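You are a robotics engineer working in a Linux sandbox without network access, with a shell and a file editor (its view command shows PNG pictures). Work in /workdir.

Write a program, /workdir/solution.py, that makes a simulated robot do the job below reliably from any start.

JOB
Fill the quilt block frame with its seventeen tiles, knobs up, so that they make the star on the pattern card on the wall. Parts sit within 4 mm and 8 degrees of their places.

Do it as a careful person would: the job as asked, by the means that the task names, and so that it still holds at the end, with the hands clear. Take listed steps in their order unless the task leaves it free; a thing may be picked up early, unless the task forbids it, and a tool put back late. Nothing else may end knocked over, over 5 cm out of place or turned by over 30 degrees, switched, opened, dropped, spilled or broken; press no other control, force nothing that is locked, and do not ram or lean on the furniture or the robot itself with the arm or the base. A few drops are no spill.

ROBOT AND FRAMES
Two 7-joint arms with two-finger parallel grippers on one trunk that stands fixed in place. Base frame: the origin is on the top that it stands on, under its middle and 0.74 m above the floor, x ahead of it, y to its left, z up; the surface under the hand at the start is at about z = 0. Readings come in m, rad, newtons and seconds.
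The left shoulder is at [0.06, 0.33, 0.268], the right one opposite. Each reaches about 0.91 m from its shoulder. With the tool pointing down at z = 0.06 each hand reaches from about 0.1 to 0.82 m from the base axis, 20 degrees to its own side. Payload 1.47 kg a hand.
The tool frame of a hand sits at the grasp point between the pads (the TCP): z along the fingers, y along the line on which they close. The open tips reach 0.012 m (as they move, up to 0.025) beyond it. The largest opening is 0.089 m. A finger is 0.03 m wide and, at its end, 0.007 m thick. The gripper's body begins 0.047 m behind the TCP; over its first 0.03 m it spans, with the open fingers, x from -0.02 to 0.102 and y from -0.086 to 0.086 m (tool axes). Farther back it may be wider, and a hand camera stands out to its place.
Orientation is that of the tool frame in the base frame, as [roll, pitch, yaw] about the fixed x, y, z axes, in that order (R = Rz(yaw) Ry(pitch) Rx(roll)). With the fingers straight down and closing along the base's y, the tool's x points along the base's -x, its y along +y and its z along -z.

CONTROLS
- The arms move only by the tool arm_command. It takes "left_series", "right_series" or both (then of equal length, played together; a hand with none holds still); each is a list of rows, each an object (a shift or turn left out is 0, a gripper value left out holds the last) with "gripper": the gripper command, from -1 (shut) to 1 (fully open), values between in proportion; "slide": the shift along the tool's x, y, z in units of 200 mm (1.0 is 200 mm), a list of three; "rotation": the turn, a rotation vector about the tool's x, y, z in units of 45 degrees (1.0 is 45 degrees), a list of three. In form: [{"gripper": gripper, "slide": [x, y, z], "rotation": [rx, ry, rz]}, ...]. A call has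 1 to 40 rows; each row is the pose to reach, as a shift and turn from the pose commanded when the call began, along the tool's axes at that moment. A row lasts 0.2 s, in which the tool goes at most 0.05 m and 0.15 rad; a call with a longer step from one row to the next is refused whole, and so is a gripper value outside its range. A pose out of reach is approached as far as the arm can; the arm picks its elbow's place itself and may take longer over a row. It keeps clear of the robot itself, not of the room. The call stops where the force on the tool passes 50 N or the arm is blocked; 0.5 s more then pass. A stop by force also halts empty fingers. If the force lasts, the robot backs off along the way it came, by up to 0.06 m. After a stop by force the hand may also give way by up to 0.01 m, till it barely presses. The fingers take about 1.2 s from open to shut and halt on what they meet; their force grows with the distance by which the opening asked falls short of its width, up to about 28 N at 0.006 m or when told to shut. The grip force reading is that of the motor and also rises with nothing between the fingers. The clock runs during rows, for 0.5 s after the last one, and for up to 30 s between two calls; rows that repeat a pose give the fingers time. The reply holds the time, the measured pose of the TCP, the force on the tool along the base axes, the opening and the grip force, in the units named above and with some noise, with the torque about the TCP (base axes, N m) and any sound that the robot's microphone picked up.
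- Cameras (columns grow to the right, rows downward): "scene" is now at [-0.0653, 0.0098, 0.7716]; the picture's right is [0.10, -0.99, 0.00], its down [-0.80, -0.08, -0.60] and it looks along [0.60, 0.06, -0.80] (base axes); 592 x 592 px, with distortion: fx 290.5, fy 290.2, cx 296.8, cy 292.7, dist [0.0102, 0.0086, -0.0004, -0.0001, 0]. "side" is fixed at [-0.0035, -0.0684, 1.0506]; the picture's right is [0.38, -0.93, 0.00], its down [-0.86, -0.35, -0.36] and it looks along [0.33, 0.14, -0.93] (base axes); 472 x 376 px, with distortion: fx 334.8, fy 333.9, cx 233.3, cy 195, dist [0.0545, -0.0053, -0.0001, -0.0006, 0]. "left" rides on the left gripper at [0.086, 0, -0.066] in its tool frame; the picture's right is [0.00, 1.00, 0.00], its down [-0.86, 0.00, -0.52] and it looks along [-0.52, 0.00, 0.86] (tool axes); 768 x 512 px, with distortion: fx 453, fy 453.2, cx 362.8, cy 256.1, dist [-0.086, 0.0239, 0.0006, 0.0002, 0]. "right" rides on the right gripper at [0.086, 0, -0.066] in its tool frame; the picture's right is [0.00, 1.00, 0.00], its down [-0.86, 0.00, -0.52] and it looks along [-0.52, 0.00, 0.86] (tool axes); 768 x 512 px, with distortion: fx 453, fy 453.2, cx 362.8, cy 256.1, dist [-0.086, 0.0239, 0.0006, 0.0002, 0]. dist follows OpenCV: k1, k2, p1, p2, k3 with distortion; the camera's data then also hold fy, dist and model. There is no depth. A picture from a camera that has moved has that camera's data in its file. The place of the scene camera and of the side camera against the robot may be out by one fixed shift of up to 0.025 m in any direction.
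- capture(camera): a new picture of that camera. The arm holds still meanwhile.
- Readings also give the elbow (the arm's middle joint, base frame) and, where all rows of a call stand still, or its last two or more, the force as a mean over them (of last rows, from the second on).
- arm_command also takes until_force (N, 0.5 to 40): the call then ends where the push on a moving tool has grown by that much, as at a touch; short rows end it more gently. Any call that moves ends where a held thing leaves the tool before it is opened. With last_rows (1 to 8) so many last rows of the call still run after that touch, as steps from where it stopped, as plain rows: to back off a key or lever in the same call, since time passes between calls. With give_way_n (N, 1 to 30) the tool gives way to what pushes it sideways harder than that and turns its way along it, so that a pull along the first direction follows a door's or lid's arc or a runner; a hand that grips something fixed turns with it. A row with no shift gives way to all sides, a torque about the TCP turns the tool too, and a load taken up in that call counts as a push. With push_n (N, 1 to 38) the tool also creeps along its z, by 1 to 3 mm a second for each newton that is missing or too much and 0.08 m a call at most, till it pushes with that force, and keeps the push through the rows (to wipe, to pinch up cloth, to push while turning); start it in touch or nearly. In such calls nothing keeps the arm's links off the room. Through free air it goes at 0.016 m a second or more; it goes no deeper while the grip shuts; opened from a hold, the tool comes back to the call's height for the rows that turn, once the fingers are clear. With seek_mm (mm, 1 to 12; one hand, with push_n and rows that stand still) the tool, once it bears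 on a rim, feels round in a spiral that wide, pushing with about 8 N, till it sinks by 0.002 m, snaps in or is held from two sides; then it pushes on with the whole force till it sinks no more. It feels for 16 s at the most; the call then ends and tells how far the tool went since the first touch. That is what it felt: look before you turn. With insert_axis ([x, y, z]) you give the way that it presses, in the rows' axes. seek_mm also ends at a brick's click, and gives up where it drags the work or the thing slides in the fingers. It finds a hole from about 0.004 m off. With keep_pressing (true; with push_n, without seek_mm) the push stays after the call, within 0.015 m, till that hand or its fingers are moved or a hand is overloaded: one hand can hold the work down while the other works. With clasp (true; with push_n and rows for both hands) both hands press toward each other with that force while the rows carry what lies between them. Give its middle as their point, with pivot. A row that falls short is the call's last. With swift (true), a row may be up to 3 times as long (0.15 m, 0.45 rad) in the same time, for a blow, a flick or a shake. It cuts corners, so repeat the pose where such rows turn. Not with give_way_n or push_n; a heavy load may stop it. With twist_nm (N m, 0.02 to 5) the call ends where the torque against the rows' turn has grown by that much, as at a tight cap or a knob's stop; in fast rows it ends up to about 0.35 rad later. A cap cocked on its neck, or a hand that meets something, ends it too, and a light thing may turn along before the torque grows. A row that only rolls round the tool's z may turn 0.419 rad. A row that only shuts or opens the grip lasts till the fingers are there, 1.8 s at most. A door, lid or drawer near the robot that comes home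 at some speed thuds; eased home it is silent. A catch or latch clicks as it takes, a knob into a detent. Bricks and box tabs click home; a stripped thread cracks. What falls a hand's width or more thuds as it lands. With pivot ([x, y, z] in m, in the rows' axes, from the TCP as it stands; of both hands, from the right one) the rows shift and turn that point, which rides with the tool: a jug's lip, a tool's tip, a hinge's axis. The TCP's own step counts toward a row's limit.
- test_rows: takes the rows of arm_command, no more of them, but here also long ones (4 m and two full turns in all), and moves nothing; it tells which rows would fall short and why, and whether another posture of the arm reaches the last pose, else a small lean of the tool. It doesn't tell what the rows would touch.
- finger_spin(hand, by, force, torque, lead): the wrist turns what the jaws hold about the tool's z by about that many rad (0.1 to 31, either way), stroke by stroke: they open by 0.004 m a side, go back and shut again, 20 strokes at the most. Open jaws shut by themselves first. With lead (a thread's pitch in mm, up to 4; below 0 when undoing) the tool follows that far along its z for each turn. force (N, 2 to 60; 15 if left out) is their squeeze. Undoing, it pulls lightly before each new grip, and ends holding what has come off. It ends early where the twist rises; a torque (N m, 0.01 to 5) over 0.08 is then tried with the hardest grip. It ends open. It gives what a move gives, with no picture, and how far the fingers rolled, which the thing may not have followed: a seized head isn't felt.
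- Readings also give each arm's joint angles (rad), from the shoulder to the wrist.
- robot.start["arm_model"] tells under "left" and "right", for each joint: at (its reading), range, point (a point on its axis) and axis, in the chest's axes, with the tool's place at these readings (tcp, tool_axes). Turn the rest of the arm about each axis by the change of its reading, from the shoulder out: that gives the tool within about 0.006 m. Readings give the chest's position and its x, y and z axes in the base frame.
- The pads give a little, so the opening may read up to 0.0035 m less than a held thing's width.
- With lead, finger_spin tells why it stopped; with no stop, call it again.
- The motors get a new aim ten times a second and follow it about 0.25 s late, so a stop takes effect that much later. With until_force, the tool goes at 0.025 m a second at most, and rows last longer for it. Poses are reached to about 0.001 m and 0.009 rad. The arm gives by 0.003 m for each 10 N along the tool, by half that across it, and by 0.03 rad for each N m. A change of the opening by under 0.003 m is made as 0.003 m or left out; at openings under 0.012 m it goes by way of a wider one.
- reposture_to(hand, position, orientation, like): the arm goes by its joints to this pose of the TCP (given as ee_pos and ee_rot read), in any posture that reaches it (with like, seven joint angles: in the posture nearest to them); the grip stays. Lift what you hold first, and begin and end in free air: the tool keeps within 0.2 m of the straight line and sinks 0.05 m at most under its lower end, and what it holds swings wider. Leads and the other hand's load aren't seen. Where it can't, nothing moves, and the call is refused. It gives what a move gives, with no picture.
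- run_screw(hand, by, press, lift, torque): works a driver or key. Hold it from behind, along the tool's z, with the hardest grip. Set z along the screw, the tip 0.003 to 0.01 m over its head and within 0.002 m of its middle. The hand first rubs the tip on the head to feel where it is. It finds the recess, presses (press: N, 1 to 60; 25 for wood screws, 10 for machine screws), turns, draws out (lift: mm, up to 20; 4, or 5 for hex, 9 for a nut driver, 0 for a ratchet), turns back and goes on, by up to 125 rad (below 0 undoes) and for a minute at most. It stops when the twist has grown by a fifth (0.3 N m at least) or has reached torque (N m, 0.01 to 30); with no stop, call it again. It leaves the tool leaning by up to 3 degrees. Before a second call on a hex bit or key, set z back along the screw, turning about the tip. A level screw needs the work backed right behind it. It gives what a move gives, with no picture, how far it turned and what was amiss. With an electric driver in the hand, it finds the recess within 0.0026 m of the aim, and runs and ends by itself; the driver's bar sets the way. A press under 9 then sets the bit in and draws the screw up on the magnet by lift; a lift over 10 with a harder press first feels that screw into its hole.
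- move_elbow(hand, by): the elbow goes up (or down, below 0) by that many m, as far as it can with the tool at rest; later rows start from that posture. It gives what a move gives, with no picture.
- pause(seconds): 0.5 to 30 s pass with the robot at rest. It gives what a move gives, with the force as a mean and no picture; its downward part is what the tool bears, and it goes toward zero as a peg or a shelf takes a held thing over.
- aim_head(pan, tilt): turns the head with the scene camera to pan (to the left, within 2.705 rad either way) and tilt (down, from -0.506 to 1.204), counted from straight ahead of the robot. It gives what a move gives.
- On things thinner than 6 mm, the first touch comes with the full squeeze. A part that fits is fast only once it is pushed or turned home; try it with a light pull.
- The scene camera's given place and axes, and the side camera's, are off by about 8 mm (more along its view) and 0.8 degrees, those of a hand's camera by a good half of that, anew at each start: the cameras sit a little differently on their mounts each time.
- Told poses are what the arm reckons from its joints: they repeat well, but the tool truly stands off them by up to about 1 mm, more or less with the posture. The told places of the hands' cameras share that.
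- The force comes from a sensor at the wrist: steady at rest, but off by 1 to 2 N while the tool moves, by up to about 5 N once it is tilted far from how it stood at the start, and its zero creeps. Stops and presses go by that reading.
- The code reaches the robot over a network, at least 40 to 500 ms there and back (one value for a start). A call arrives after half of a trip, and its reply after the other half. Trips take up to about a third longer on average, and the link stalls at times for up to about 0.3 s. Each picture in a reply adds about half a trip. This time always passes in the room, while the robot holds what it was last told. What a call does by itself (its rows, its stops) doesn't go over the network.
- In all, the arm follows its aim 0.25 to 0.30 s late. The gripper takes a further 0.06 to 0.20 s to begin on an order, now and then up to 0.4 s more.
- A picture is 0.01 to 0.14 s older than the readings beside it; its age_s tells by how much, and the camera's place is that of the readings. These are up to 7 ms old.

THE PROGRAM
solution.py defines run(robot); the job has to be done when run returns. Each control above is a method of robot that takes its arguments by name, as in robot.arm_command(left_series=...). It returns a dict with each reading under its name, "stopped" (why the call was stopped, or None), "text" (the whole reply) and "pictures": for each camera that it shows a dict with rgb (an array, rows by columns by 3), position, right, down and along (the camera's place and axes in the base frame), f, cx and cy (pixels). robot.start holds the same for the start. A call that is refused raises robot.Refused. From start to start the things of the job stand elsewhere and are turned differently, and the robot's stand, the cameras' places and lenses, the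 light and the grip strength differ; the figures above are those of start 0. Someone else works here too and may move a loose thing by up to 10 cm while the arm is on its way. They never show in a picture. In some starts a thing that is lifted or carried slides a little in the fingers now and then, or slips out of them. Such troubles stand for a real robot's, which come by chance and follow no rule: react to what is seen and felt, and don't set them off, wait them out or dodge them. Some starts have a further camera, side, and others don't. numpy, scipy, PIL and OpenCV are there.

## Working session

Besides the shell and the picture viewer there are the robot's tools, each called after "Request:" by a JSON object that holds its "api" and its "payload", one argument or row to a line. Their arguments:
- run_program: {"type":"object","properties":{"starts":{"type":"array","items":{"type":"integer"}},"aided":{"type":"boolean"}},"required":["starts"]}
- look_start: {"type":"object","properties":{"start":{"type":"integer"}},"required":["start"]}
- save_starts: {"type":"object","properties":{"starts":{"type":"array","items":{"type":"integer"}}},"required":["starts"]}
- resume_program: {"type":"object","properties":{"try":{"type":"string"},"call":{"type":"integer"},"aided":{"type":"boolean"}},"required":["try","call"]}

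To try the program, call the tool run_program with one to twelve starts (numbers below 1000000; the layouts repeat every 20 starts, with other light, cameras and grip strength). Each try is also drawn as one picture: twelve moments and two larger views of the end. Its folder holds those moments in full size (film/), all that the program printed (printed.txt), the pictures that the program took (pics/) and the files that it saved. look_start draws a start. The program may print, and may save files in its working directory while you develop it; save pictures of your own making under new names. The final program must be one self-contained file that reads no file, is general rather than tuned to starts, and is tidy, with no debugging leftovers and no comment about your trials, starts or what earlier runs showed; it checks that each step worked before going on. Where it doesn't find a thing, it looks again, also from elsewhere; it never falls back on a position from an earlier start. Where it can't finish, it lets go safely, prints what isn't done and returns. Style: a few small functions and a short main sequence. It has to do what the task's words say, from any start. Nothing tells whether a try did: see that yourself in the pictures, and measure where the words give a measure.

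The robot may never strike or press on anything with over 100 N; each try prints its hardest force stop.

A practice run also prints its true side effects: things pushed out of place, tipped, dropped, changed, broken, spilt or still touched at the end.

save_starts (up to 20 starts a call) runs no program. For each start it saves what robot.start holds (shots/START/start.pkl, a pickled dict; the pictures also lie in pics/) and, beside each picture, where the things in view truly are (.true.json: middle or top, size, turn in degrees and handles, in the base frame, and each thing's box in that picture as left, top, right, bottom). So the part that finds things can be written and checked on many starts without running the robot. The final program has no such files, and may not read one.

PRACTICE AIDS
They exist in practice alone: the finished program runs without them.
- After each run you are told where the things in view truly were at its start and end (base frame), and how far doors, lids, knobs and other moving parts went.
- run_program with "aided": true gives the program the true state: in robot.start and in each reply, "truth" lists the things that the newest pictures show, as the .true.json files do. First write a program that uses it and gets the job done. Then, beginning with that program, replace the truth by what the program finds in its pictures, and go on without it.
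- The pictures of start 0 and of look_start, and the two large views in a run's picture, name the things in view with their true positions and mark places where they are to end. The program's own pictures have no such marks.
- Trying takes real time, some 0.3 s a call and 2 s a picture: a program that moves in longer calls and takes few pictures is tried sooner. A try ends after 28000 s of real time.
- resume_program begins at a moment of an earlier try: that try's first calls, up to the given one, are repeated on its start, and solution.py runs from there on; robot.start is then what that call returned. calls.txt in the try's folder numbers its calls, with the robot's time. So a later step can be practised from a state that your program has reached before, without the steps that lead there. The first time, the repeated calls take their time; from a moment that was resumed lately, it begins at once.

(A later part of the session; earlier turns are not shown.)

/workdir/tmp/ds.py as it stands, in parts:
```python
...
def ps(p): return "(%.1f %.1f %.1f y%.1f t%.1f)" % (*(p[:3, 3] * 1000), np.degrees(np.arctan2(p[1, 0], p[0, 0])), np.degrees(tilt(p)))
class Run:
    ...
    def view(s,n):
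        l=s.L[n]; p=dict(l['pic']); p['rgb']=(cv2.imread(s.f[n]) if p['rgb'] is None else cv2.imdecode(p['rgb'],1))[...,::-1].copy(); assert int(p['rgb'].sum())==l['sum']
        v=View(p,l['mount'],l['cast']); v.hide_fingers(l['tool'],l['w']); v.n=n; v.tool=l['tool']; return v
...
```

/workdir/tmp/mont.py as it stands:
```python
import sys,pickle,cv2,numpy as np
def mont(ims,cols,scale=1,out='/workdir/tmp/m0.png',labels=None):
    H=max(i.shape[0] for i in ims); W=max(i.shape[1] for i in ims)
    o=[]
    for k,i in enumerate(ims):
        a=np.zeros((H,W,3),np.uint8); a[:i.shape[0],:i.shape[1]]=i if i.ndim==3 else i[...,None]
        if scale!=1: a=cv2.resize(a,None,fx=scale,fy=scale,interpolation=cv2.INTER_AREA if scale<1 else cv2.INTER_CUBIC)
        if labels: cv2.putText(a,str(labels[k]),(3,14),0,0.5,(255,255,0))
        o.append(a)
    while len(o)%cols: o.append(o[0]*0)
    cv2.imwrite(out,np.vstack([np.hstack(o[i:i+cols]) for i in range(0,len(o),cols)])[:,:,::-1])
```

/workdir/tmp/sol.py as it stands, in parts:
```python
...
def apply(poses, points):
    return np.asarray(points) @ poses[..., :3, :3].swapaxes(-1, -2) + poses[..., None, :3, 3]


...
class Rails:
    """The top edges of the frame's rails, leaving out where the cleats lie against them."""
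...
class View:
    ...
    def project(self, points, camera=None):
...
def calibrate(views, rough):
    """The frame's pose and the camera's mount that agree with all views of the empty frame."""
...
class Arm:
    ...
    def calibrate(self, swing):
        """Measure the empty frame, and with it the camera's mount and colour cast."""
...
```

Request:
{"api": "run_program", "payload": {
  "starts": [54,53,56,58,59,51,41,57]
}}

```text
start 54: the program ran to its end; ended at 704 s after 461 calls; force stops 0; side effects: none; picture: runs/012_start54/film.png
truly, at the start (base frame, m): large square tile middle [0.385, 0.11, 0.023], turned -90.0 degrees; small square tile middle [0.425, -0.29, 0.023], turned -90.0 degrees; large triangle tile middle [0.296, 0.115, 0.023], turned -45.0 degrees; blue triangle tile middle [0.453, 0.279, 0.023], turned -41.0 degrees; red triangle tile middle [0.322, 0.361, 0.023], turned 48.0 degrees; small square tile middle [0.243, -0.53, 0.023], turned 88.0 degrees; large triangle tile middle [0.159, 0.113, 0.023], turned -173.0 degrees; blue triangle tile middle [0.423, -0.373, 0.023], turned -90.0 degrees; red triangle tile middle [0.347, -0.282, 0.023], turned 90.0 degrees; small square tile middle [0.164, -0.295, 0.023], turned -91.0 degrees; large triangle tile middle [0.259, 0.25, 0.023], turned 135.0 degrees; blue triangle tile middle [0.158, -0.477, 0.023], turned -118.0 degrees; red triangle tile middle [0.216, -0.37, 0.023], turned 8.0 degrees; small square tile middle [0.265, -0.46, 0.023], turned -90.0 degrees; large triangle tile middle [0.148, 0.216, 0.022], turned -16.0 degrees; blue triangle tile middle [0.438, -0.48, 0.023], turned -167.0 degrees
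truly, at the end (base frame, m): large square tile middle [0.29, -0.1, 0.031], turned -90.0 degrees; small square tile middle [0.365, -0.024, 0.031], turned -90.0 degrees; large triangle tile middle [0.39, -0.099, 0.031], turned -45.0 degrees; blue triangle tile middle [0.315, -0.175, 0.031], turned 179.0 degrees; red triangle tile middle [0.263, -0.176, 0.031], turned -91.0 degrees; small square tile middle [0.214, -0.176, 0.031], turned 180.0 degrees; large triangle tile middle [0.289, 0.0, 0.031], turned 45.0 degrees; blue triangle tile middle [0.365, -0.074, 0.031], turned -89.0 degrees; red triangle tile middle [0.366, -0.125, 0.031], turned 0.0 degrees; small square tile middle [0.365, -0.176, 0.031], turned -90.0 degrees; large triangle tile middle [0.29, -0.2, 0.031], turned -135.0 degrees; blue triangle tile middle [0.263, -0.024, 0.031], turned -1.0 degrees; red triangle tile middle [0.315, -0.024, 0.031], turned 89.0 degrees; small square tile middle [0.214, -0.025, 0.031], turned 0.0 degrees; large triangle tile middle [0.19, -0.1, 0.031], turned 135.0 degrees; blue triangle tile middle [0.214, -0.125, 0.031], turned 90.0 degrees
Looking again: the left camera can't make out the frame
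Looking again: the left camera can't make out the frame
Looking again: a green square is not seen where it was
Looking again: a cream triangle needs a straighter grip
Done: all seventeen tiles sit in the frame as on the card.

start 53: the program ran to its end; ended at 646 s after 420 calls; force stops 0; side effects: none; picture: runs/012_start53/film.png
truly, at the start (base frame, m): large square tile middle [0.435, 0.21, 0.023], turned -90.0 degrees; small square tile middle [0.475, -0.19, 0.023], turned -90.0 degrees; large triangle tile middle [0.346, 0.215, 0.023], turned -45.0 degrees; blue triangle tile middle [0.384, 0.448, 0.023], turned -169.0 degrees; red triangle tile middle [0.55, 0.265, 0.0], turned -83.0 degrees; small square tile middle [0.228, -0.358, 0.023], turned -34.0 degrees; large triangle tile middle [0.224, 0.229, 0.023], turned 18.0 degrees; blue triangle tile middle [0.452, -0.262, 0.023], turned 30.0 degrees; red triangle tile middle [0.397, -0.182, 0.023], turned 90.0 degrees; small square tile middle [0.185, -0.173, 0.02], turned -27.0 degrees; large triangle tile middle [0.309, 0.35, 0.023], turned 135.0 degrees; blue triangle tile middle [0.316, -0.182, 0.023], turned -150.0 degrees; red triangle tile middle [0.297, -0.283, 0.023], turned 180.0 degrees; small square tile middle [0.415, -0.448, 0.023], turned -15.0 degrees; large triangle tile middle [0.177, 0.364, 0.019], turned 176.0 degrees; blue triangle tile middle [0.488, -0.359, 0.023], turned 42.0 degrees
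truly, at the end (base frame, m): large square tile middle [0.34, 0.0, 0.031], turned -90.0 degrees; small square tile middle [0.264, 0.075, 0.031], turned -90.0 degrees; large triangle tile middle [0.44, -0.001, 0.031], turned -45.0 degrees; blue triangle tile middle [0.365, -0.076, 0.031], turned 179.0 degrees; red triangle tile middle [0.264, 0.025, 0.031], turned -179.0 degrees; small square tile middle [0.264, -0.076, 0.031], turned 0.0 degrees; large triangle tile middle [0.34, 0.1, 0.031], turned 45.0 degrees; blue triangle tile middle [0.314, 0.075, 0.031], turned 1.0 degrees; red triangle tile middle [0.415, -0.025, 0.031], turned -1.0 degrees; small square tile middle [0.415, 0.075, 0.031], turned 0.0 degrees; large triangle tile middle [0.24, 0.0, 0.031], turned 135.0 degrees; blue triangle tile middle [0.416, 0.026, 0.031], turned -89.0 degrees; red triangle tile middle [0.365, 0.076, 0.031], turned 89.0 degrees; small square tile middle [0.416, -0.075, 0.031], turned 0.0 degrees; large triangle tile middle [0.34, -0.101, 0.031], turned -135.0 degrees; blue triangle tile middle [0.264, -0.025, 0.031], turned 90.0 degrees
Looking again: a red triangle needs a straighter grip
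Done: all seventeen tiles sit in the frame as on the card.

start 56: the program ran to its end; ended at 520 s after 334 calls; force stops 0; side effects: none; picture: runs/012_start56/film.png
truly, at the start (base frame, m): large square tile middle [0.435, 0.21, 0.023], turned -90.0 degrees; small square tile middle [0.519, 0.052, 0.023], turned 16.0 degrees; large triangle tile middle [0.362, 0.49, 0.016], turned 28.0 degrees; blue triangle tile middle [0.525, 0.418, 0.022], turned 39.0 degrees; red triangle tile middle [0.468, 0.307, 0.023], turned -90.0 degrees; small square tile middle [0.385, -0.27, 0.023], turned -90.0 degrees; large triangle tile middle [0.223, 0.177, 0.023], turned 159.0 degrees; blue triangle tile middle [0.518, -0.27, 0.023], turned -123.0 degrees; red triangle tile middle [0.527, -0.044, 0.023], turned -93.0 degrees; small square tile middle [0.317, -0.459, 0.023], turned -91.0 degrees; large triangle tile middle [0.309, 0.35, 0.023], turned 135.0 degrees; blue triangle tile middle [0.291, -0.171, 0.023], turned -21.0 degrees; red triangle tile middle [0.297, -0.283, 0.023], turned 180.0 degrees; small square tile middle [0.202, -0.274, 0.023], turned 18.0 degrees; large triangle tile middle [0.202, 0.408, 0.023], turned 173.0 degrees; blue triangle tile middle [0.212, -0.36, 0.023], turned -149.0 degrees
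truly, at the end (base frame, m): large square tile middle [0.339, 0.0, 0.031], turned -90.0 degrees; small square tile middle [0.416, 0.075, 0.031], turned 0.0 degrees; large triangle tile middle [0.339, -0.101, 0.031], turned -135.0 degrees; blue triangle tile middle [0.364, -0.076, 0.031], turned -180.0 degrees; red triangle tile middle [0.264, 0.025, 0.031], turned 180.0 degrees; small square tile middle [0.265, 0.075, 0.031], turned 0.0 degrees; large triangle tile middle [0.439, 0.0, 0.031], turned -44.0 degrees; blue triangle tile middle [0.314, 0.076, 0.031], turned -1.0 degrees; red triangle tile middle [0.415, -0.025, 0.031], turned 0.0 degrees; small square tile middle [0.416, -0.076, 0.031], turned 0.0 degrees; large triangle tile middle [0.34, 0.1, 0.031], turned 45.0 degrees; blue triangle tile middle [0.415, 0.026, 0.031], turned -90.0 degrees; red triangle tile middle [0.365, 0.076, 0.031], turned 89.0 degrees; small square tile middle [0.264, -0.076, 0.031], turned 90.0 degrees; large triangle tile middle [0.24, 0.0, 0.031], turned 135.0 degrees; blue triangle tile middle [0.264, -0.026, 0.031], turned 91.0 degrees
Done: all seventeen tiles sit in the frame as on the card.

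start 58: the program ran to its end; ended at 563 s after 335 calls; force stops 0; side effects: none; picture: runs/012_start58/film.png
truly, at the start (base frame, m): large square tile middle [0.435, 0.21, 0.023], turned -90.0 degrees; small square tile middle [0.515, -0.113, 0.023], turned -31.0 degrees; large triangle tile middle [0.346, 0.215, 0.023], turned -45.0 degrees; blue triangle tile middle [0.474, 0.411, 0.023], turned 47.0 degrees; red triangle tile middle [0.497, 0.337, 0.023], turned -2.0 degrees; small square tile middle [0.277, -0.177, 0.023], turned 21.0 degrees; large triangle tile middle [0.199, 0.176, 0.023], turned -11.0 degrees; blue triangle tile middle [0.473, -0.273, 0.023], turned -90.0 degrees; red triangle tile middle [0.397, -0.182, 0.023], turned 90.0 degrees; small square tile middle [0.19, -0.255, 0.021], turned -36.0 degrees; large triangle tile middle [0.354, 0.361, 0.023], turned 56.0 degrees; blue triangle tile middle [0.327, -0.445, 0.023], turned -163.0 degrees; red triangle tile middle [0.315, -0.332, 0.023], turned 95.0 degrees; small square tile middle [0.42, -0.348, 0.023], turned -161.0 degrees; large triangle tile middle [0.226, 0.35, 0.023], turned 135.0 degrees; blue triangle tile middle [0.214, -0.377, 0.023], turned 131.0 degrees
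truly, at the end (base frame, m): large square tile middle [0.34, 0.0, 0.031], turned -90.0 degrees; small square tile middle [0.264, 0.075, 0.031], turned 0.0 degrees; large triangle tile middle [0.44, -0.001, 0.031], turned -45.0 degrees; blue triangle tile middle [0.264, -0.025, 0.031], turned 91.0 degrees; red triangle tile middle [0.264, 0.026, 0.031], turned 180.0 degrees; small square tile middle [0.415, 0.075, 0.031], turned 0.0 degrees; large triangle tile middle [0.34, 0.1, 0.031], turned 45.0 degrees; blue triangle tile middle [0.416, 0.025, 0.031], turned -89.0 degrees; red triangle tile middle [0.416, -0.026, 0.031], turned 0.0 degrees; small square tile middle [0.264, -0.076, 0.031], turned 0.0 degrees; large triangle tile middle [0.24, 0.001, 0.031], turned 135.0 degrees; blue triangle tile middle [0.364, -0.076, 0.031], turned -180.0 degrees; red triangle tile middle [0.365, 0.075, 0.031], turned 90.0 degrees; small square tile middle [0.416, -0.076, 0.031], turned -90.0 degrees; large triangle tile middle [0.338, -0.101, 0.031], turned -135.0 degrees; blue triangle tile middle [0.315, 0.076, 0.031], turned 1.0 degrees
Done: all seventeen tiles sit in the frame as on the card.

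start 59: the program ran to its end; ended at 483 s after 331 calls; force stops 0; side effects: none; picture: runs/012_start59/film.png
truly, at the start (base frame, m): large square tile middle [0.408, 0.315, 0.023], turned -7.0 degrees; small square tile middle [0.405, -0.09, 0.023], turned 54.0 degrees; large triangle tile middle [0.217, 0.561, 0.023], turned 44.0 degrees; blue triangle tile middle [0.517, 0.336, 0.023], turned -27.0 degrees; red triangle tile middle [0.408, 0.434, 0.023], turned 66.0 degrees; small square tile middle [0.385, -0.17, 0.023], turned -90.0 degrees; large triangle tile middle [0.259, 0.275, 0.023], turned 163.0 degrees; blue triangle tile middle [0.503, -0.271, 0.023], turned -126.0 degrees; red triangle tile middle [0.507, 0.029, 0.023], turned 34.0 degrees; small square tile middle [0.22, -0.076, 0.023], turned -36.0 degrees; large triangle tile middle [0.309, 0.45, 0.023], turned 135.0 degrees; blue triangle tile middle [0.323, -0.077, 0.023], turned 0.0 degrees; red triangle tile middle [0.297, -0.183, 0.023], turned 180.0 degrees; small square tile middle [0.471, -0.173, 0.023], turned -139.0 degrees; large triangle tile middle [0.195, 0.44, 0.018], turned -39.0 degrees; blue triangle tile middle [0.437, -0.351, 0.023], turned -142.0 degrees
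truly, at the end (base frame, m): large square tile middle [0.339, 0.1, 0.031], turned 0.0 degrees; small square tile middle [0.415, 0.175, 0.031], turned 90.0 degrees; large triangle tile middle [0.34, 0.0, 0.031], turned -135.0 degrees; blue triangle tile middle [0.314, 0.175, 0.031], turned 0.0 degrees; red triangle tile middle [0.264, 0.125, 0.031], turned 180.0 degrees; small square tile middle [0.264, 0.024, 0.031], turned -90.0 degrees; large triangle tile middle [0.44, 0.099, 0.031], turned -45.0 degrees; blue triangle tile middle [0.264, 0.074, 0.031], turned 90.0 degrees; red triangle tile middle [0.415, 0.074, 0.031], turned 1.0 degrees; small square tile middle [0.264, 0.175, 0.031], turned 0.0 degrees; large triangle tile middle [0.34, 0.2, 0.031], turned 45.0 degrees; blue triangle tile middle [0.416, 0.125, 0.031], turned -90.0 degrees; red triangle tile middle [0.365, 0.176, 0.031], turned 91.0 degrees; small square tile middle [0.415, 0.024, 0.031], turned -90.0 degrees; large triangle tile middle [0.24, 0.099, 0.031], turned 135.0 degrees; blue triangle tile middle [0.365, 0.024, 0.031], turned -180.0 degrees
Done: all seventeen tiles sit in the frame as on the card.

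start 51: the program ran to its end; ended at 512 s after 335 calls; force stops 0; side effects: none; picture: runs/012_start51/film.png
truly, at the start (base frame, m): large square tile middle [0.435, 0.11, 0.023], turned -90.0 degrees; small square tile middle [0.475, -0.29, 0.023], turned -90.0 degrees; large triangle tile middle [0.346, 0.115, 0.023], turned -45.0 degrees; blue triangle tile middle [0.472, 0.307, 0.023], turned -101.0 degrees; red triangle tile middle [0.523, 0.221, 0.023], turned -49.0 degrees; small square tile middle [0.385, -0.37, 0.023], turned -90.0 degrees; large triangle tile middle [0.271, 0.115, 0.023], turned -45.0 degrees; blue triangle tile middle [0.513, -0.439, 0.023], turned 24.0 degrees; red triangle tile middle [0.344, -0.293, 0.023], turned -147.0 degrees; small square tile middle [0.227, -0.264, 0.023], turned 71.0 degrees; large triangle tile middle [0.336, 0.349, 0.023], turned 31.0 degrees; blue triangle tile middle [0.349, -0.531, 0.023], turned -3.0 degrees; red triangle tile middle [0.457, -0.53, 0.023], turned -133.0 degrees; small square tile middle [0.217, -0.488, 0.023], turned 96.0 degrees; large triangle tile middle [0.178, 0.319, 0.019], turned 97.0 degrees; blue triangle tile middle [0.22, -0.342, 0.023], turned 9.0 degrees
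truly, at the end (base frame, m): large square tile middle [0.34, -0.1, 0.031], turned -90.0 degrees; small square tile middle [0.264, -0.024, 0.031], turned 0.0 degrees; large triangle tile middle [0.44, -0.099, 0.031], turned -45.0 degrees; blue triangle tile middle [0.264, -0.126, 0.031], turned 90.0 degrees; red triangle tile middle [0.264, -0.075, 0.031], turned 180.0 degrees; small square tile middle [0.264, -0.175, 0.031], turned -90.0 degrees; large triangle tile middle [0.34, 0.0, 0.031], turned 45.0 degrees; blue triangle tile middle [0.314, -0.024, 0.031], turned 1.0 degrees; red triangle tile middle [0.416, -0.124, 0.031], turned 0.0 degrees; small square tile middle [0.415, -0.024, 0.031], turned 90.0 degrees; large triangle tile middle [0.239, -0.1, 0.031], turned 135.0 degrees; blue triangle tile middle [0.365, -0.175, 0.031], turned -179.0 degrees; red triangle tile middle [0.315, -0.176, 0.031], turned -90.0 degrees; small square tile middle [0.415, -0.175, 0.031], turned -180.0 degrees; large triangle tile middle [0.34, -0.2, 0.031], turned -135.0 degrees; blue triangle tile middle [0.415, -0.073, 0.031], turned -90.0 degrees
Done: all seventeen tiles sit in the frame as on the card.

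start 41: the program ran to its end; ended at 535 s after 355 calls; force stops 0; side effects: none; picture: runs/012_start41/film.png
truly, at the start (base frame, m): large square tile middle [0.435, 0.11, 0.023], turned -90.0 degrees; small square tile middle [0.51, -0.3, 0.023], turned -48.0 degrees; large triangle tile middle [0.308, 0.264, 0.023], turned -32.0 degrees; blue triangle tile middle [0.422, 0.283, 0.023], turned 90.0 degrees; red triangle tile middle [0.468, 0.207, 0.023], turned -90.0 degrees; small square tile middle [0.235, -0.29, 0.023], turned -61.0 degrees; large triangle tile middle [0.217, 0.085, 0.023], turned 8.0 degrees; blue triangle tile middle [0.534, -0.412, 0.02], turned 83.0 degrees; red triangle tile middle [0.397, -0.282, 0.023], turned 90.0 degrees; small square tile middle [0.365, -0.542, 0.023], turned -52.0 degrees; large triangle tile middle [0.178, 0.188, 0.015], turned 127.0 degrees; blue triangle tile middle [0.323, -0.277, 0.023], turned 0.0 degrees; red triangle tile middle [0.297, -0.383, 0.023], turned 180.0 degrees; small square tile middle [0.238, -0.477, 0.023], turned 47.0 degrees; large triangle tile middle [0.364, 0.384, 0.019], turned 105.0 degrees; blue triangle tile middle [0.24, -0.364, 0.023], turned 0.0 degrees
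truly, at the end (base frame, m): large square tile middle [0.34, -0.1, 0.031], turned -90.0 degrees; small square tile middle [0.264, -0.025, 0.031], turned 0.0 degrees; large triangle tile middle [0.24, -0.101, 0.031], turned 135.0 degrees; blue triangle tile middle [0.366, -0.176, 0.031], turned -179.0 degrees; red triangle tile middle [0.263, -0.075, 0.031], turned 179.0 degrees; small square tile middle [0.415, -0.025, 0.031], turned -1.0 degrees; large triangle tile middle [0.44, -0.1, 0.031], turned -45.0 degrees; blue triangle tile middle [0.264, -0.126, 0.031], turned 90.0 degrees; red triangle tile middle [0.416, -0.126, 0.031], turned 0.0 degrees; small square tile middle [0.416, -0.176, 0.031], turned 0.0 degrees; large triangle tile middle [0.34, 0.0, 0.031], turned 45.0 degrees; blue triangle tile middle [0.415, -0.074, 0.031], turned -91.0 degrees; red triangle tile middle [0.365, -0.024, 0.031], turned 90.0 degrees; small square tile middle [0.264, -0.175, 0.031], turned 90.0 degrees; large triangle tile middle [0.338, -0.201, 0.031], turned -135.0 degrees; blue triangle tile middle [0.315, -0.024, 0.031], turned 0.0 degrees
Done: all seventeen tiles sit in the frame as on the card.

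start 57: the program ran to its end; ended at 825 s after 540 calls; force stops 0; side effects: none; picture: runs/012_start57/film.png
truly, at the start (base frame, m): large square tile middle [0.435, 0.26, 0.023], turned -90.0 degrees; small square tile middle [0.475, -0.14, 0.023], turned -90.0 degrees; large triangle tile middle [0.346, 0.265, 0.023], turned -45.0 degrees; blue triangle tile middle [0.513, 0.492, 0.023], turned 14.0 degrees; red triangle tile middle [0.539, 0.339, 0.02], turned -152.0 degrees; small square tile middle [0.276, -0.373, 0.023], turned -88.0 degrees; large triangle tile middle [0.201, 0.276, 0.023], turned 92.0 degrees; blue triangle tile middle [0.475, -0.263, 0.023], turned -77.0 degrees; red triangle tile middle [0.397, -0.132, 0.023], turned 90.0 degrees; small square tile middle [0.187, -0.302, 0.02], turned -177.0 degrees; large triangle tile middle [0.36, 0.525, 0.023], turned 46.0 degrees; blue triangle tile middle [0.377, -0.397, 0.023], turned -166.0 degrees; red triangle tile middle [0.295, -0.158, 0.023], turned 31.0 degrees; small square tile middle [0.36, -0.303, 0.023], turned -105.0 degrees; large triangle tile middle [0.167, 0.454, 0.018], turned 178.0 degrees; blue triangle tile middle [0.191, -0.135, 0.02], turned -11.0 degrees
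truly, at the end (base frame, m): large square tile middle [0.338, 0.05, 0.031], turned -91.0 degrees; small square tile middle [0.414, 0.125, 0.031], turned -90.0 degrees; large triangle tile middle [0.439, 0.049, 0.031], turned -45.0 degrees; blue triangle tile middle [0.365, -0.025, 0.031], turned 179.0 degrees; red triangle tile middle [0.263, 0.076, 0.031], turned 179.0 degrees; small square tile middle [0.415, -0.026, 0.031], turned 0.0 degrees; large triangle tile middle [0.34, 0.15, 0.031], turned 45.0 degrees; blue triangle tile middle [0.314, 0.126, 0.031], turned 0.0 degrees; red triangle tile middle [0.415, 0.024, 0.031], turned -1.0 degrees; small square tile middle [0.263, -0.026, 0.031], turned -90.0 degrees; large triangle tile middle [0.339, -0.051, 0.031], turned -135.0 degrees; blue triangle tile middle [0.263, 0.025, 0.031], turned 90.0 degrees; red triangle tile middle [0.365, 0.126, 0.031], turned 90.0 degrees; small square tile middle [0.264, 0.126, 0.031], turned 0.0 degrees; large triangle tile middle [0.239, 0.051, 0.031], turned 135.0 degrees; blue triangle tile middle [0.414, 0.075, 0.031], turned -90.0 degrees
Looking again: the right arm fell short: stopped in row 6 (right hand): the held thing left the tool; the commanded pose is now the measured one
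Looking again: a green square needs a straighter grip
Looking again: a blue triangle won't go into its seat
Looking again: the fingers missed the knob of a blue triangle
Done: all seventeen tiles sit in the frame as on the card.
```

```bash
cd /workdir/tmp; grep -h CAL ../runs/012_start54/out.txt | cut -c1-90; for d in ../runs/009_* ../runs/012_*; do grep CAL $d/out.txt | awk '{printf "%.2f ",$NF}'; echo -n "| "; done; echo; cat > x1.py <<'E'
from ds import *
import sol
R=Run(sys.argv[1]); n=int(sys.argv[2]); V=[R.view(i) for i in range(n,n+6)]
G=[]; _s=search
def se(*a): g=_s(*a); G.append(g); print(ps(g)); return g
sol.search=se
f,m,s=calibrate(V,R.L[n]['frame']); print(ps(R.L[n]['frame']),ps(f),ps(m),s)
ims=[]
for v,g in zip(V,G):
    im=v.picture['rgb'].copy()
    for p in v.project(apply(g,Rails.points)): cv2.circle(im,tuple(np.int32(p)),2,(0,255,255),-1)
    for p in v.project(apply(f,Rails.points),v.camera@m): cv2.circle(im,tuple(np.int32(p)),2,(255,0,255),-1)
    ims.append(im)
mont(ims,3,.55)
E
python3 x1.py 012_start54 0
```

```text
  27 CAL (296.4 -95.9 25.0 y-0.5 t0.0) (-3.7 -16.5 3.5 y0.4 t1.8) 0.293354943273906
  50 CAL (290.8 -101.0 25.0 y0.4 t0.0) (3.2 -9.5 2.5 y-0.4 t1.7) 0.2945091514143095
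  77 CAL (289.1 -100.3 25.0 y0.0 t0.0) (2.9 -7.3 19.5 y-0.6 t0.7) 0.960431654676259
  98 CAL (289.6 -100.3 25.0 y0.0 t0.0) (0.4 2.5 2.0 y-0.0 t0.3) 0.9593023255813954
0.96 0.97 | 0.96 0.97 | 0.96 0.98 | 0.94 0.94 | 0.82 0.95 | 0.94 0.97 | 0.96 0.97 | 0.96 0.97 | 0.95 0.98 | 0.95 0.96 | 0.95 0.97 | 0.97 0.95 | 0.96 0.96 | 0.94 0.96 | 0.96 0.96 | 0.29 0.29 0.96 0.96 | 0.98 0.95 | 0.92 0.96 | 0.95 0.97 | 0.97 0.97 | 
(312.0 -97.0 23.5 y-0.4 t0.0)
(289.9 -99.7 22.9 y-0.2 t0.0)
(300.5 -78.8 27.8 y0.5 t0.0)
(291.5 -79.2 24.7 y-0.9 t0.0)
(304.5 -74.0 22.4 y-0.4 t0.0)
(285.1 -84.0 24.6 y-0.6 t0.0)
(319.0 -88.0 25.0 y0.0 t0.0) (296.4 -95.9 25.0 y-0.5 t0.0) (-3.7 -16.5 3.5 y0.4 t1.8) 0.293354943273906
```

View /workdir/tmp/m0.png

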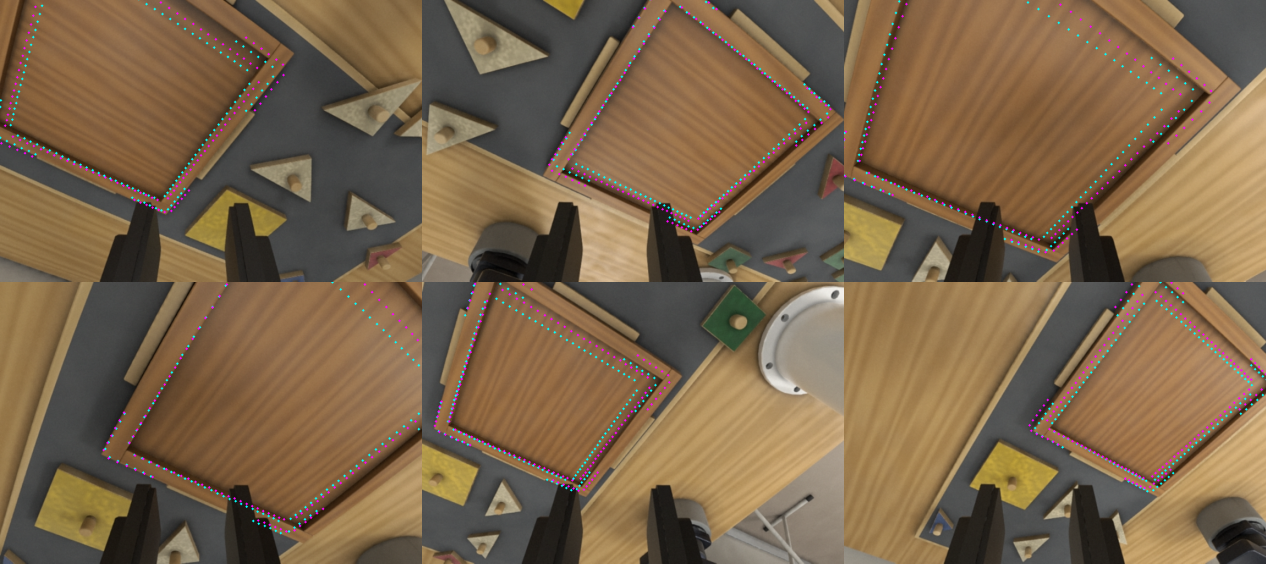

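```bash
cd /workdir && cat build.sh && wc -l src/*.py && cat src/a_vision.py
```

```text
cd /workdir; cat src/a_vision.py src/b_arm.py src/c_job.py > tmp/sol.py
if [ "$1" = final ]; then cp tmp/sol.py solution.py; else cat tmp/sol.py src/z_dev.py > solution.py; fi
python3 -c "import sys; sys.path.insert(0,'/workdir'); sys.dont_write_bytecode=True; import solution"
  391 src/a_vision.py
  168 src/b_arm.py
  273 src/c_job.py
   44 src/z_dev.py
  876 total
"""Fill the quilt block frame with its seventeen tiles, as the card on the wall shows.

Poses are 4 x 4 matrices in the base frame; lengths are in m and angles in rad. A tile's own
frame sits at the foot of its knob, z along the knob and x toward a triangle's long side.
"""
import itertools
from collections import Counter
from contextlib import suppress
from dataclasses import dataclass

import cv2
import numpy as np
from scipy.optimize import least_squares
from scipy.spatial.transform import Rotation

MAT_Z, FLOOR_Z, RAIL_Z = 0.0095, 0.0173, 0.025 # mat, floor of the frame, top of its rails
INNER, OUTER = 0.1005, 0.1163                  # half widths of the frame's rails
THICK, KNOB_HEIGHT, KNOB_RADIUS = 0.009, 0.018, 0.0065
TABLE = np.array([0.41, 0.61])                 # from the frame to the table's edges, where walls stand
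FINGER_TIP = 0.025                             # beyond the TCP, with the fingers nearly shut
CARRY_Z = 0.095                                # TCP height at which a held tile clears all knobs
OPEN, SHUT = -0.38, -1.0
ROUNDS, TRIES = 30, 7                          # fresh looks in all, and tries for one seat
ROUGH = np.array([0.004, 0.004, 0.003, 0.1, 0.1, 0.1])   # doubt in a pose: shifts, then turns
UP = np.array([0.0, 0.0, 1.0])
RNG = np.random.default_rng(0)


class Setback(Exception):
    """A step did not work."""


def check(condition, problem):
    if not condition:
        raise Setback(problem)


# ---------------------------------------------------------------- geometry

def pose(position=(0, 0, 0), turn=(0, 0, 0)):
    """Pose (or stack of poses) from positions and rotation vectors."""
    position, turn = np.broadcast_arrays(np.asarray(position, float), np.asarray(turn, float))
    result = np.zeros(position.shape[:-1] + (4, 4))
    result[..., :3, :3] = Rotation.from_rotvec(turn.copy()).as_matrix()
    result[..., :3, 3] = position
    result[..., 3, 3] = 1
    return result


def apply(poses, points):
    return np.asarray(points) @ poses[..., :3, :3].swapaxes(-1, -2) + poses[..., None, :3, 3]


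def shifted(at, shift=(0, 0, 0), turn=(0, 0, 0)):
    """The pose moved along, and turned in place about, the base axes."""
    result = pose(turn=turn) @ at
    result[..., :3, 3] = at[..., :3, 3] + shift
    return result


def turn_between(start, end):
    return Rotation.from_matrix(end[..., :3, :3] @ start[..., :3, :3].swapaxes(-1, -2)).as_rotvec()


def spins(count):
    """So many turns about z, evenly spread round the circle."""
    return pose(turn=np.outer(np.arange(count) * 2 * np.pi / count, UP))


def distance(a, b):
    return np.linalg.norm(a[:3, 3] - b[:3, 3])


def tilt(at):
    """The angle between a pose's z axis and the vertical."""
    return np.arccos(np.clip(np.abs(at[..., 2, 2]), 0, 1))


def unit(vectors):
    return vectors / (np.linalg.norm(vectors, axis=-1, keepdims=True) + 1e-12)


def square(side):
    return np.array([(1, -1, 0), (1, 1, 0), (-1, 1, 0), (-1, -1, 0)]) * side / 2


def triangle(leg):
    return np.array([(1, -3, 0), (1, 3, 0), (-2, 0, 0)]) * leg / np.sqrt(18)


def outline(corners, fractions):
    """Points at these fractions of a polygon's sides, and their outward normals."""
    sides = np.roll(corners, -1, axis=0) - corners
    points = corners[:, None] + sides[:, None] * np.asarray(fractions)[:, None]
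    return points.reshape(-1, 3), np.repeat(unit(np.cross(sides, UP)), len(fractions), axis=0)


class Kind:
    """A kind of tile.

    hue: log(R/G) and log(G/B) of its paint, give or take spread.
    channel: the mix of log R, G and B that falls at the paint's edge.
    """

    def __init__(self, name, corners, hue, spread, channel):
        self.name, self.corners = name, corners
        self.hue, self.spread, self.channel = hue, spread, channel
        self.points, self.normals = outline(corners, np.linspace(0.08, 0.92, 18))
        self.symmetry = 4 if len(corners) == 4 else 1
        self.radius = np.linalg.norm(corners, axis=1).max()


class Rails:
    """The top edges of the frame's rails, leaving out where the cleats lie against them."""
    channel = (1, 0, 0)
    inner = outline(square(2 * INNER), np.linspace(0.05, 0.95, 24))
    outer = outline(square(2 * OUTER), np.r_[0.03:0.22:6j, 0.78:0.97:6j])
    points, normals = np.vstack([inner[0], outer[0]]), np.vstack([-inner[1], outer[1]])


GREEN = Kind("green square", square(0.0482), (-0.42, 0.39), 0.33, (-1, 1.5, -0.5))
CREAM = Kind("cream triangle", triangle(0.0690), (0.07, 0.20), 0.10, (0, 0.2, 0.6))
RED = Kind("red triangle", triangle(0.0467), (0.97, 0.10), 0.50, (1, -1, 0))
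BLUE = Kind("blue triangle", triangle(0.0467), (-0.30, -0.41), 0.33, (-0.5, -0.5, 1))
YELLOW = Kind("yellow square", square(0.0982), (0.17, 1.03), 0.32, (-0.5, 1.8, -0.9))
KINDS = (GREEN, CREAM, RED, BLUE, YELLOW)


@dataclass(eq=False)
class Tile:
    kind: Kind
    pose: np.ndarray

    def offset(self, at):
        """How far its worst corner lies from where that pose would put it."""
        return np.linalg.norm(apply(self.pose - at, self.kind.corners), axis=1).max()


# ---------------------------------------------------------------- seeing

def sample(image, pixels):
    flat = pixels.reshape(-1, pixels.shape[-2], 2).astype(np.float32)
    values = cv2.remap(image, flat, None, cv2.INTER_LINEAR, borderMode=cv2.BORDER_REPLICATE)
    return values.reshape(pixels.shape[:-1] + image.shape[2:])


class View:
    """A picture with its camera; mount corrects the told place, cast the colours."""

    def __init__(self, picture, mount=np.eye(4), cast=(0, 0, 0)):
        self.picture = picture
        axes = np.column_stack([picture[name] for name in ("right", "down", "along")])
        self.camera = pose(picture["position"], Rotation.from_matrix(axes).as_rotvec()) @ mount
        smooth = cv2.GaussianBlur(picture["rgb"].astype(np.float32), (0, 0), 0.7)
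        self.logs = np.log(smooth + 4) - np.float32(cast)
        self.clear = np.pad(np.ones(np.subtract(smooth.shape[:2], 12), np.float32), 6)
        self.paints, self.reliefs = {}, {}

    def project(self, points, camera=None):
        camera = self.camera if camera is None else camera
        local = (points - camera[:3, 3]) @ camera[:3, :3]
        depth = np.maximum(local[..., 2], 1e-3)
        x, y = np.clip(local[..., 0] / depth, -2, 2), np.clip(local[..., 1] / depth, -2, 2)
        lens = self.picture
        k1, k2, p1, p2, k3 = lens.get("dist", np.zeros(5))
        r2 = x * x + y * y
        gain = 1 + r2 * (k1 + r2 * (k2 + r2 * k3)) + 2 * (p1 * y + p2 * x)
        return np.stack([(x * gain + p2 * r2) * lens["f"] + lens["cx"],
                         (y * gain + p1 * r2) * lens.get("fy", lens["f"]) + lens["cy"]], axis=-1)

    def hide_fingers(self, tool, opening):
        for side, (thick, end) in itertools.product((-1, 1), ((0.008, 0.026), (0.018, 0.004))):
            across = side * (opening / 2 + np.array([-0.001, thick]))
            box = list(itertools.product((-0.016, 0.016), across, (-0.045, end)))
            cv2.fillConvexPoly(self.clear, cv2.convexHull(np.int32(self.project(apply(tool, box)))), 0)

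    def paint(self, kind):
        """How much each pixel looks like this kind's paint, from 0 to 1."""
        if kind not in self.paints:
            off = np.linalg.norm(np.diff(self.logs, axis=2) + np.float32(kind.hue), axis=2)
            self.paints[kind] = np.clip(2.5 - 2 * off / kind.spread, 0, 1) * self.clear
        return self.paints[kind]

    def relief(self, shape):
        """An image that falls at the edges of the shape's top face."""
        if shape not in self.reliefs:
            self.reliefs[shape] = self.logs @ np.float32(shape.channel)
            if shape is CREAM:   # warmer than the mat, but cooler than bare wood
                self.reliefs[shape] -= 2.6 * np.abs(self.logs[..., 0] - self.logs[..., 2] - sum(shape.hue))
        return self.reliefs[shape]

    def strike_out(self, tile):
        """Take no more notice of this tile's paint."""
        corners = self.project(apply(tile.pose, 1.15 * tile.kind.corners))
        cv2.fillConvexPoly(self.paint(tile.kind), np.int32(corners), 0)

    def sees(self, at, points):
        """Which points of a face are in view, and behind neither a finger nor the knob."""
        eye = apply(np.linalg.inv(at), [self.camera[:3, 3]])
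        rays = eye - points
        rise = rays[..., :2] * KNOB_HEIGHT / np.maximum(rays[..., 2:], 1e-3)
        nearest = np.clip(-(points[:, :2] * rise).sum(-1) / ((rise * rise).sum(-1) + 1e-12), 0, 1)
        miss = np.linalg.norm(points[:, :2] + rise * nearest[..., None], axis=-1)
        in_picture = sample(self.clear, self.project(apply(at, points))) > 0.99
        return in_picture & (miss > KNOB_RADIUS + 0.001) & (unit(eye)[..., 2] > 0.25)


def ground(middle, half_x, half_y, step, z):
    """A level grid of points; rows run along x and columns along y."""
    x, y = np.mgrid[-half_x:half_x + step / 2:step, -half_y:half_y + step / 2:step]
    return np.stack([x + middle[0], y + middle[1], np.full_like(x, z)], axis=-1)


def search(shape, views, guesses, spread, rounds=7):
    """Anneal from the guesses to the pose at which the shape's outline stands out best."""
    points, step = shape.points[1::3], 0.002 * shape.normals[1::3]
    count = 1600
    for shrink in 0.6 ** np.arange(rounds):
        noise = RNG.normal(size=(count, 6)) * spread * shrink
        noise[:len(guesses)] = 0
        poses = shifted(guesses[np.arange(count) % len(guesses)], noise[:, :3], noise[:, 3:])
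        total, seen = 0, 0.3 * len(points)
        for view in views:
            inside, outside = (view.project(apply(poses, points + s)) for s in (-step, step))
            fall = sample(view.relief(shape), inside) - sample(view.relief(shape), outside)
            contrast = np.clip(fall / 0.25, -0.3, 1)
            if shape is not Rails:
                contrast = (contrast + 0.3) * (sample(view.paint(shape), inside) + 0.3)
            visible = view.sees(poses, points)
            total, seen = total + (contrast * visible).sum(1), seen + visible.sum(1)
        guesses, count = poses[np.argsort(-total / seen)[:30]], 450
    return guesses[0]


def find_edges(shape, view, at, reach):
    """Edges within reach of the outline: its points, their pixels and normals, and the count in view.

    Reach and normals are scaled by how far a sound edge may lie off, given blur and unpainted rims.
    """
    slack = np.hypot(1, 0.0005 * view.picture["f"] / distance(view.camera, at))
    visible = view.sees(at, shape.points)
    pixels, ahead, out = (view.project(apply(at, shape.points + 1e-4 * step))
                          for step in (0, np.cross(UP, shape.normals), shape.normals))
    along = unit(ahead - pixels)
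    normals = along[:, ::-1] * (1, -1)
    normals *= np.sign((normals * (out - pixels)).sum(1, keepdims=True))
    offsets = np.arange(-reach * slack - 1.5, reach * slack + 1.6, 0.5)
    lines = pixels[:, None] + offsets[:, None] * normals[:, None]
    profile = np.mean([sample(view.relief(shape), lines + k * along[:, None]) for k in (-1.5, 0, 1.5)], axis=0)
    profile = np.maximum(profile, profile.max(axis=1, keepdims=True) - 0.55)   # the first fall counts
    if shape is CREAM:
        profile = np.minimum.accumulate(profile, axis=1)
    fall = (profile[:, :-4] - profile[:, 4:]) * sample(view.clear, lines[:, 2:-2])
    peak = fall[:, 1:-1].argmax(1) + 1
    before, top, after = (fall[np.arange(len(peak)), peak + k] for k in (-1, 0, 1))
    offset = offsets[peak + 2] + 0.25 * (before - after) / np.minimum(before - 2 * top + after, -1e-6)
    good = visible & (top > 0.04) & (top >= np.maximum(before, after))
    return shape.points[good], (pixels + offset[:, None] * normals)[good], normals[good] / slack, visible.sum()


def fit(shape, views, model, doubt, guesses):
    """Fit model(x) -> (shape's pose, camera mount) to the edges; doubt is how far x may stray.

    Returns the model's result and the share of the visible outline that lies on edges.
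    """
    x = np.zeros(len(doubt) + 1)   # the last one is how much blur swells the outline

    def misses(x):
        at, mount = model(x[:-1] * doubt)
        return np.concatenate([
            ((view.project(apply(at, points), view.camera @ mount) - pixels) * normals).sum(1)
            for view, (points, pixels, normals, _) in zip(views, edges)]) + 0.15 * x[-1]

    for reach in (4, 2.5, 1.5):
        edges = [find_edges(shape, view, at, reach) for view, at in zip(views, guesses)]
        weights = 1
        for _ in range(3):
            x = least_squares(lambda x: np.r_[weights * misses(x), x], x, method="lm").x
            weights = 1 / np.hypot(1, misses(x) * 3 / reach)
        at, mount = model(x[:-1] * doubt)
        guesses = [view.camera @ np.linalg.inv(view.camera @ mount) @ at for view in views]
    return at, mount, (np.abs(misses(x)) < 1).sum() / max(sum(edge[3] for edge in edges), 12)


def refine(tile, views, doubt, guess=None):
    """The tile fitted to the edges near the guess, and how well the views bear it out, from 0 to 1."""
    at, _, share = fit(tile.kind, views, lambda x: (shifted(tile.pose, x[:3], x[3:]), np.eye(4)), doubt,
                       [tile.pose if guess is None else guess] * len(views))
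    inside = tile.kind.points - 0.003 * tile.kind.normals
    knob = np.outer(np.linspace(0.3, 1, len(inside)), KNOB_HEIGHT * UP)
    weights = (1.5, 0 if tile.kind is CREAM else -1)   # the bare knob can pass for cream, but for no other paint
    paint = np.concatenate([(weights @ sample(view.paint(tile.kind), view.project(apply(at, [inside, knob]))))
                            [view.sees(at, inside)] for view in views])
    return Tile(tile.kind, at), share * min(1, paint.sum() / max(len(paint), 1))


def resting_poses(kind, tipped):
    """Rough poses in which a tile rests: knob up and, if tipped, also on each of its sides."""
    on_sides = [pose((point @ normal - THICK) * UP, 1.65 * np.cross(UP, normal))
                for point, normal in zip(*outline(kind.corners, [0.5]))]
    return [spins(24) @ rest for rest in [pose()] + tipped * on_sides[::kind.symmetry]]


def painted_spots(kind, views, grid):
    """Yield the spots of the grid that show this kind's paint, the plainest first."""
    pixels = [view.project(grid) for view in views]
    cover = sum(sample(view.clear, at) for view, at in zip(views, pixels))
    fresh = grid[..., 0] > 0.09   # ahead of the robot's own feet
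    for _ in range(14):
        paint = [cv2.blur(sample(view.paint(kind), at), (5, 5)) for view, at in zip(views, pixels)]
        blobs = np.max(paint, axis=0) if kind is not CREAM else sum(paint) / np.maximum(cover, 1)
        blobs = cv2.GaussianBlur(blobs, (0, 0), kind.radius / 0.012) * fresh
        if blobs.max() > 0.15:
            spot = grid.reshape(-1, 3)[blobs.argmax()]
            fresh &= np.linalg.norm(grid - spot, axis=2) > 0.5 * kind.radius
            yield spot


def find_tiles(kind, views, grid):
    """Yield the tiles of this kind that the views show over the grid, those with the knob up first."""
    for tipped in (False, True):
        for spot in painted_spots(kind, views, grid):
            near = sorted(views, key=lambda view: -sample(view.paint(kind), view.project(spot + kind.points / 2)).sum())[:3]
            fits = [refine(Tile(kind, search(kind, near, pose(spot) @ rests, 2 * ROUGH)), near, ROUGH)
                    for rests in resting_poses(kind, tipped)]
            tile, support = max(fits, key=lambda found: found[1])
            if support > 0.7:
                for view in views:
                    view.strike_out(tile)
                yield tile


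def find_frame(view):
    """The frame's rough pose: a warm square amid the grey mat, which lies on the warm table."""
    grid = ground((0.375, 0), 0.376, 0.752, 0.004, RAIL_Z)
    warmth = sample(view.logs[..., 0] - view.logs[..., 2], view.project(grid))
    x, y = np.abs(ground((0, 0), 0.22, 0.4, 0.004, 0)[..., :2]).transpose(2, 0, 1)
    wood = np.float32((x > 0.16) | (np.maximum(x, y) < OUTER))
    _, match, _, (column, row) = cv2.minMaxLoc(cv2.matchTemplate(warmth, wood, cv2.TM_CCOEFF_NORMED))
    check(match > 0.5, "the frame is not in view")
    return pose(grid[row + len(x) // 2, column + len(x[0]) // 2])


def read_card(view, frame):
    """The star's seats in the frame's axes, in the order of filling: from the rails inward."""
    wall = apply(frame @ pose((TABLE[0], 0, 0.3), (0, -np.pi / 2, 0)), ground((0, 0), 0.29, 0.6, 0.002, 0))
    logs = sample(view.logs, view.project(wall))
    yellow = cv2.blur(logs[..., :2].min(axis=2) - logs[..., 2], (3, 3))
    peak = cv2.erode(yellow, np.ones((21, 21)))
    _, labels, boxes, middles = cv2.connectedComponentsWithStats(np.uint8(yellow > 0.7 * peak.max()))
    centre = labels.flat[peak.argmax()]
    scale = np.sqrt(boxes[centre, cv2.CC_STAT_AREA]) / 0.1

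    def places(x, y, yaw):
        return list(spins(4) @ pose((x, y, FLOOR_Z + THICK - RAIL_Z), yaw * UP))

    points = places(0.2 / 3, 0.1 / 3, -np.pi / 4) + places(0.2 / 3, -0.1 / 3, np.pi / 4)
    redness = sample(logs @ np.float32((1, 0, -1)), middles[centre] - scale * np.array(points)[:, 1::-1, 3])
    redness -= redness.mean()
    check((redness > 0.3).sum() == (redness < -0.3).sum() == 4, "the pattern card can't be read")
    return ([Tile(GREEN, at) for at in places(0.075, 0.075, 0)]
            + [Tile(CREAM, at) for at in places(0.25 / 3, 0, 0)]
            + [Tile(RED if red > 0 else BLUE, at) for red, at in zip(redness, points)]
            + [Tile(YELLOW, places(0, 0, 0)[0])])


def calibrate(views, rough):
    """The frame's pose and the camera's mount that agree with all views of the empty frame."""
    guesses = [search(Rails, [view], rough[None], (0.015, 0.015, 0.001, 0, 0, 0.04)) for view in views]
    middle = np.median([at[:3, 3] for at in guesses], axis=0)
    yaw = np.median([turn_between(np.eye(4), at)[2] for at in guesses])

    def model(x):
        return pose((*(middle[:2] + x[:2]), RAIL_Z), (0, 0, yaw + x[2])), pose(x[3:6], x[6:])

    return fit(Rails, views, model, (0.01, 0.01, 0.05) + (0.006,) * 3 + (0.012,) * 3, guesses)


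def follow_frame(views, frame):
    """The frame's pose, measured anew close to the known one."""
    at, _, support = fit(Rails, views, lambda x: (shifted(frame, (*x[:2], 0), x[2] * UP), np.eye(4)),
                         (0.004, 0.004, 0.03), [frame] * len(views))
    return at if support > 0.45 else frame


def colour_cast(views, frame):
    """The camera's colour cast, read off the grey mat on both sides of the frame."""
    mat = np.vstack([apply(frame, ground((0, y), 0.14, 0.15, 0.005, MAT_Z - RAIL_Z)) for y in (-0.3, 0.3)])
    logs = np.vstack([sample(view.logs, view.project(mat))[sample(view.clear, view.project(mat)) > 0.99]
                      for view in views])
    return np.median(logs - logs[:, 1:2], axis=0)
```

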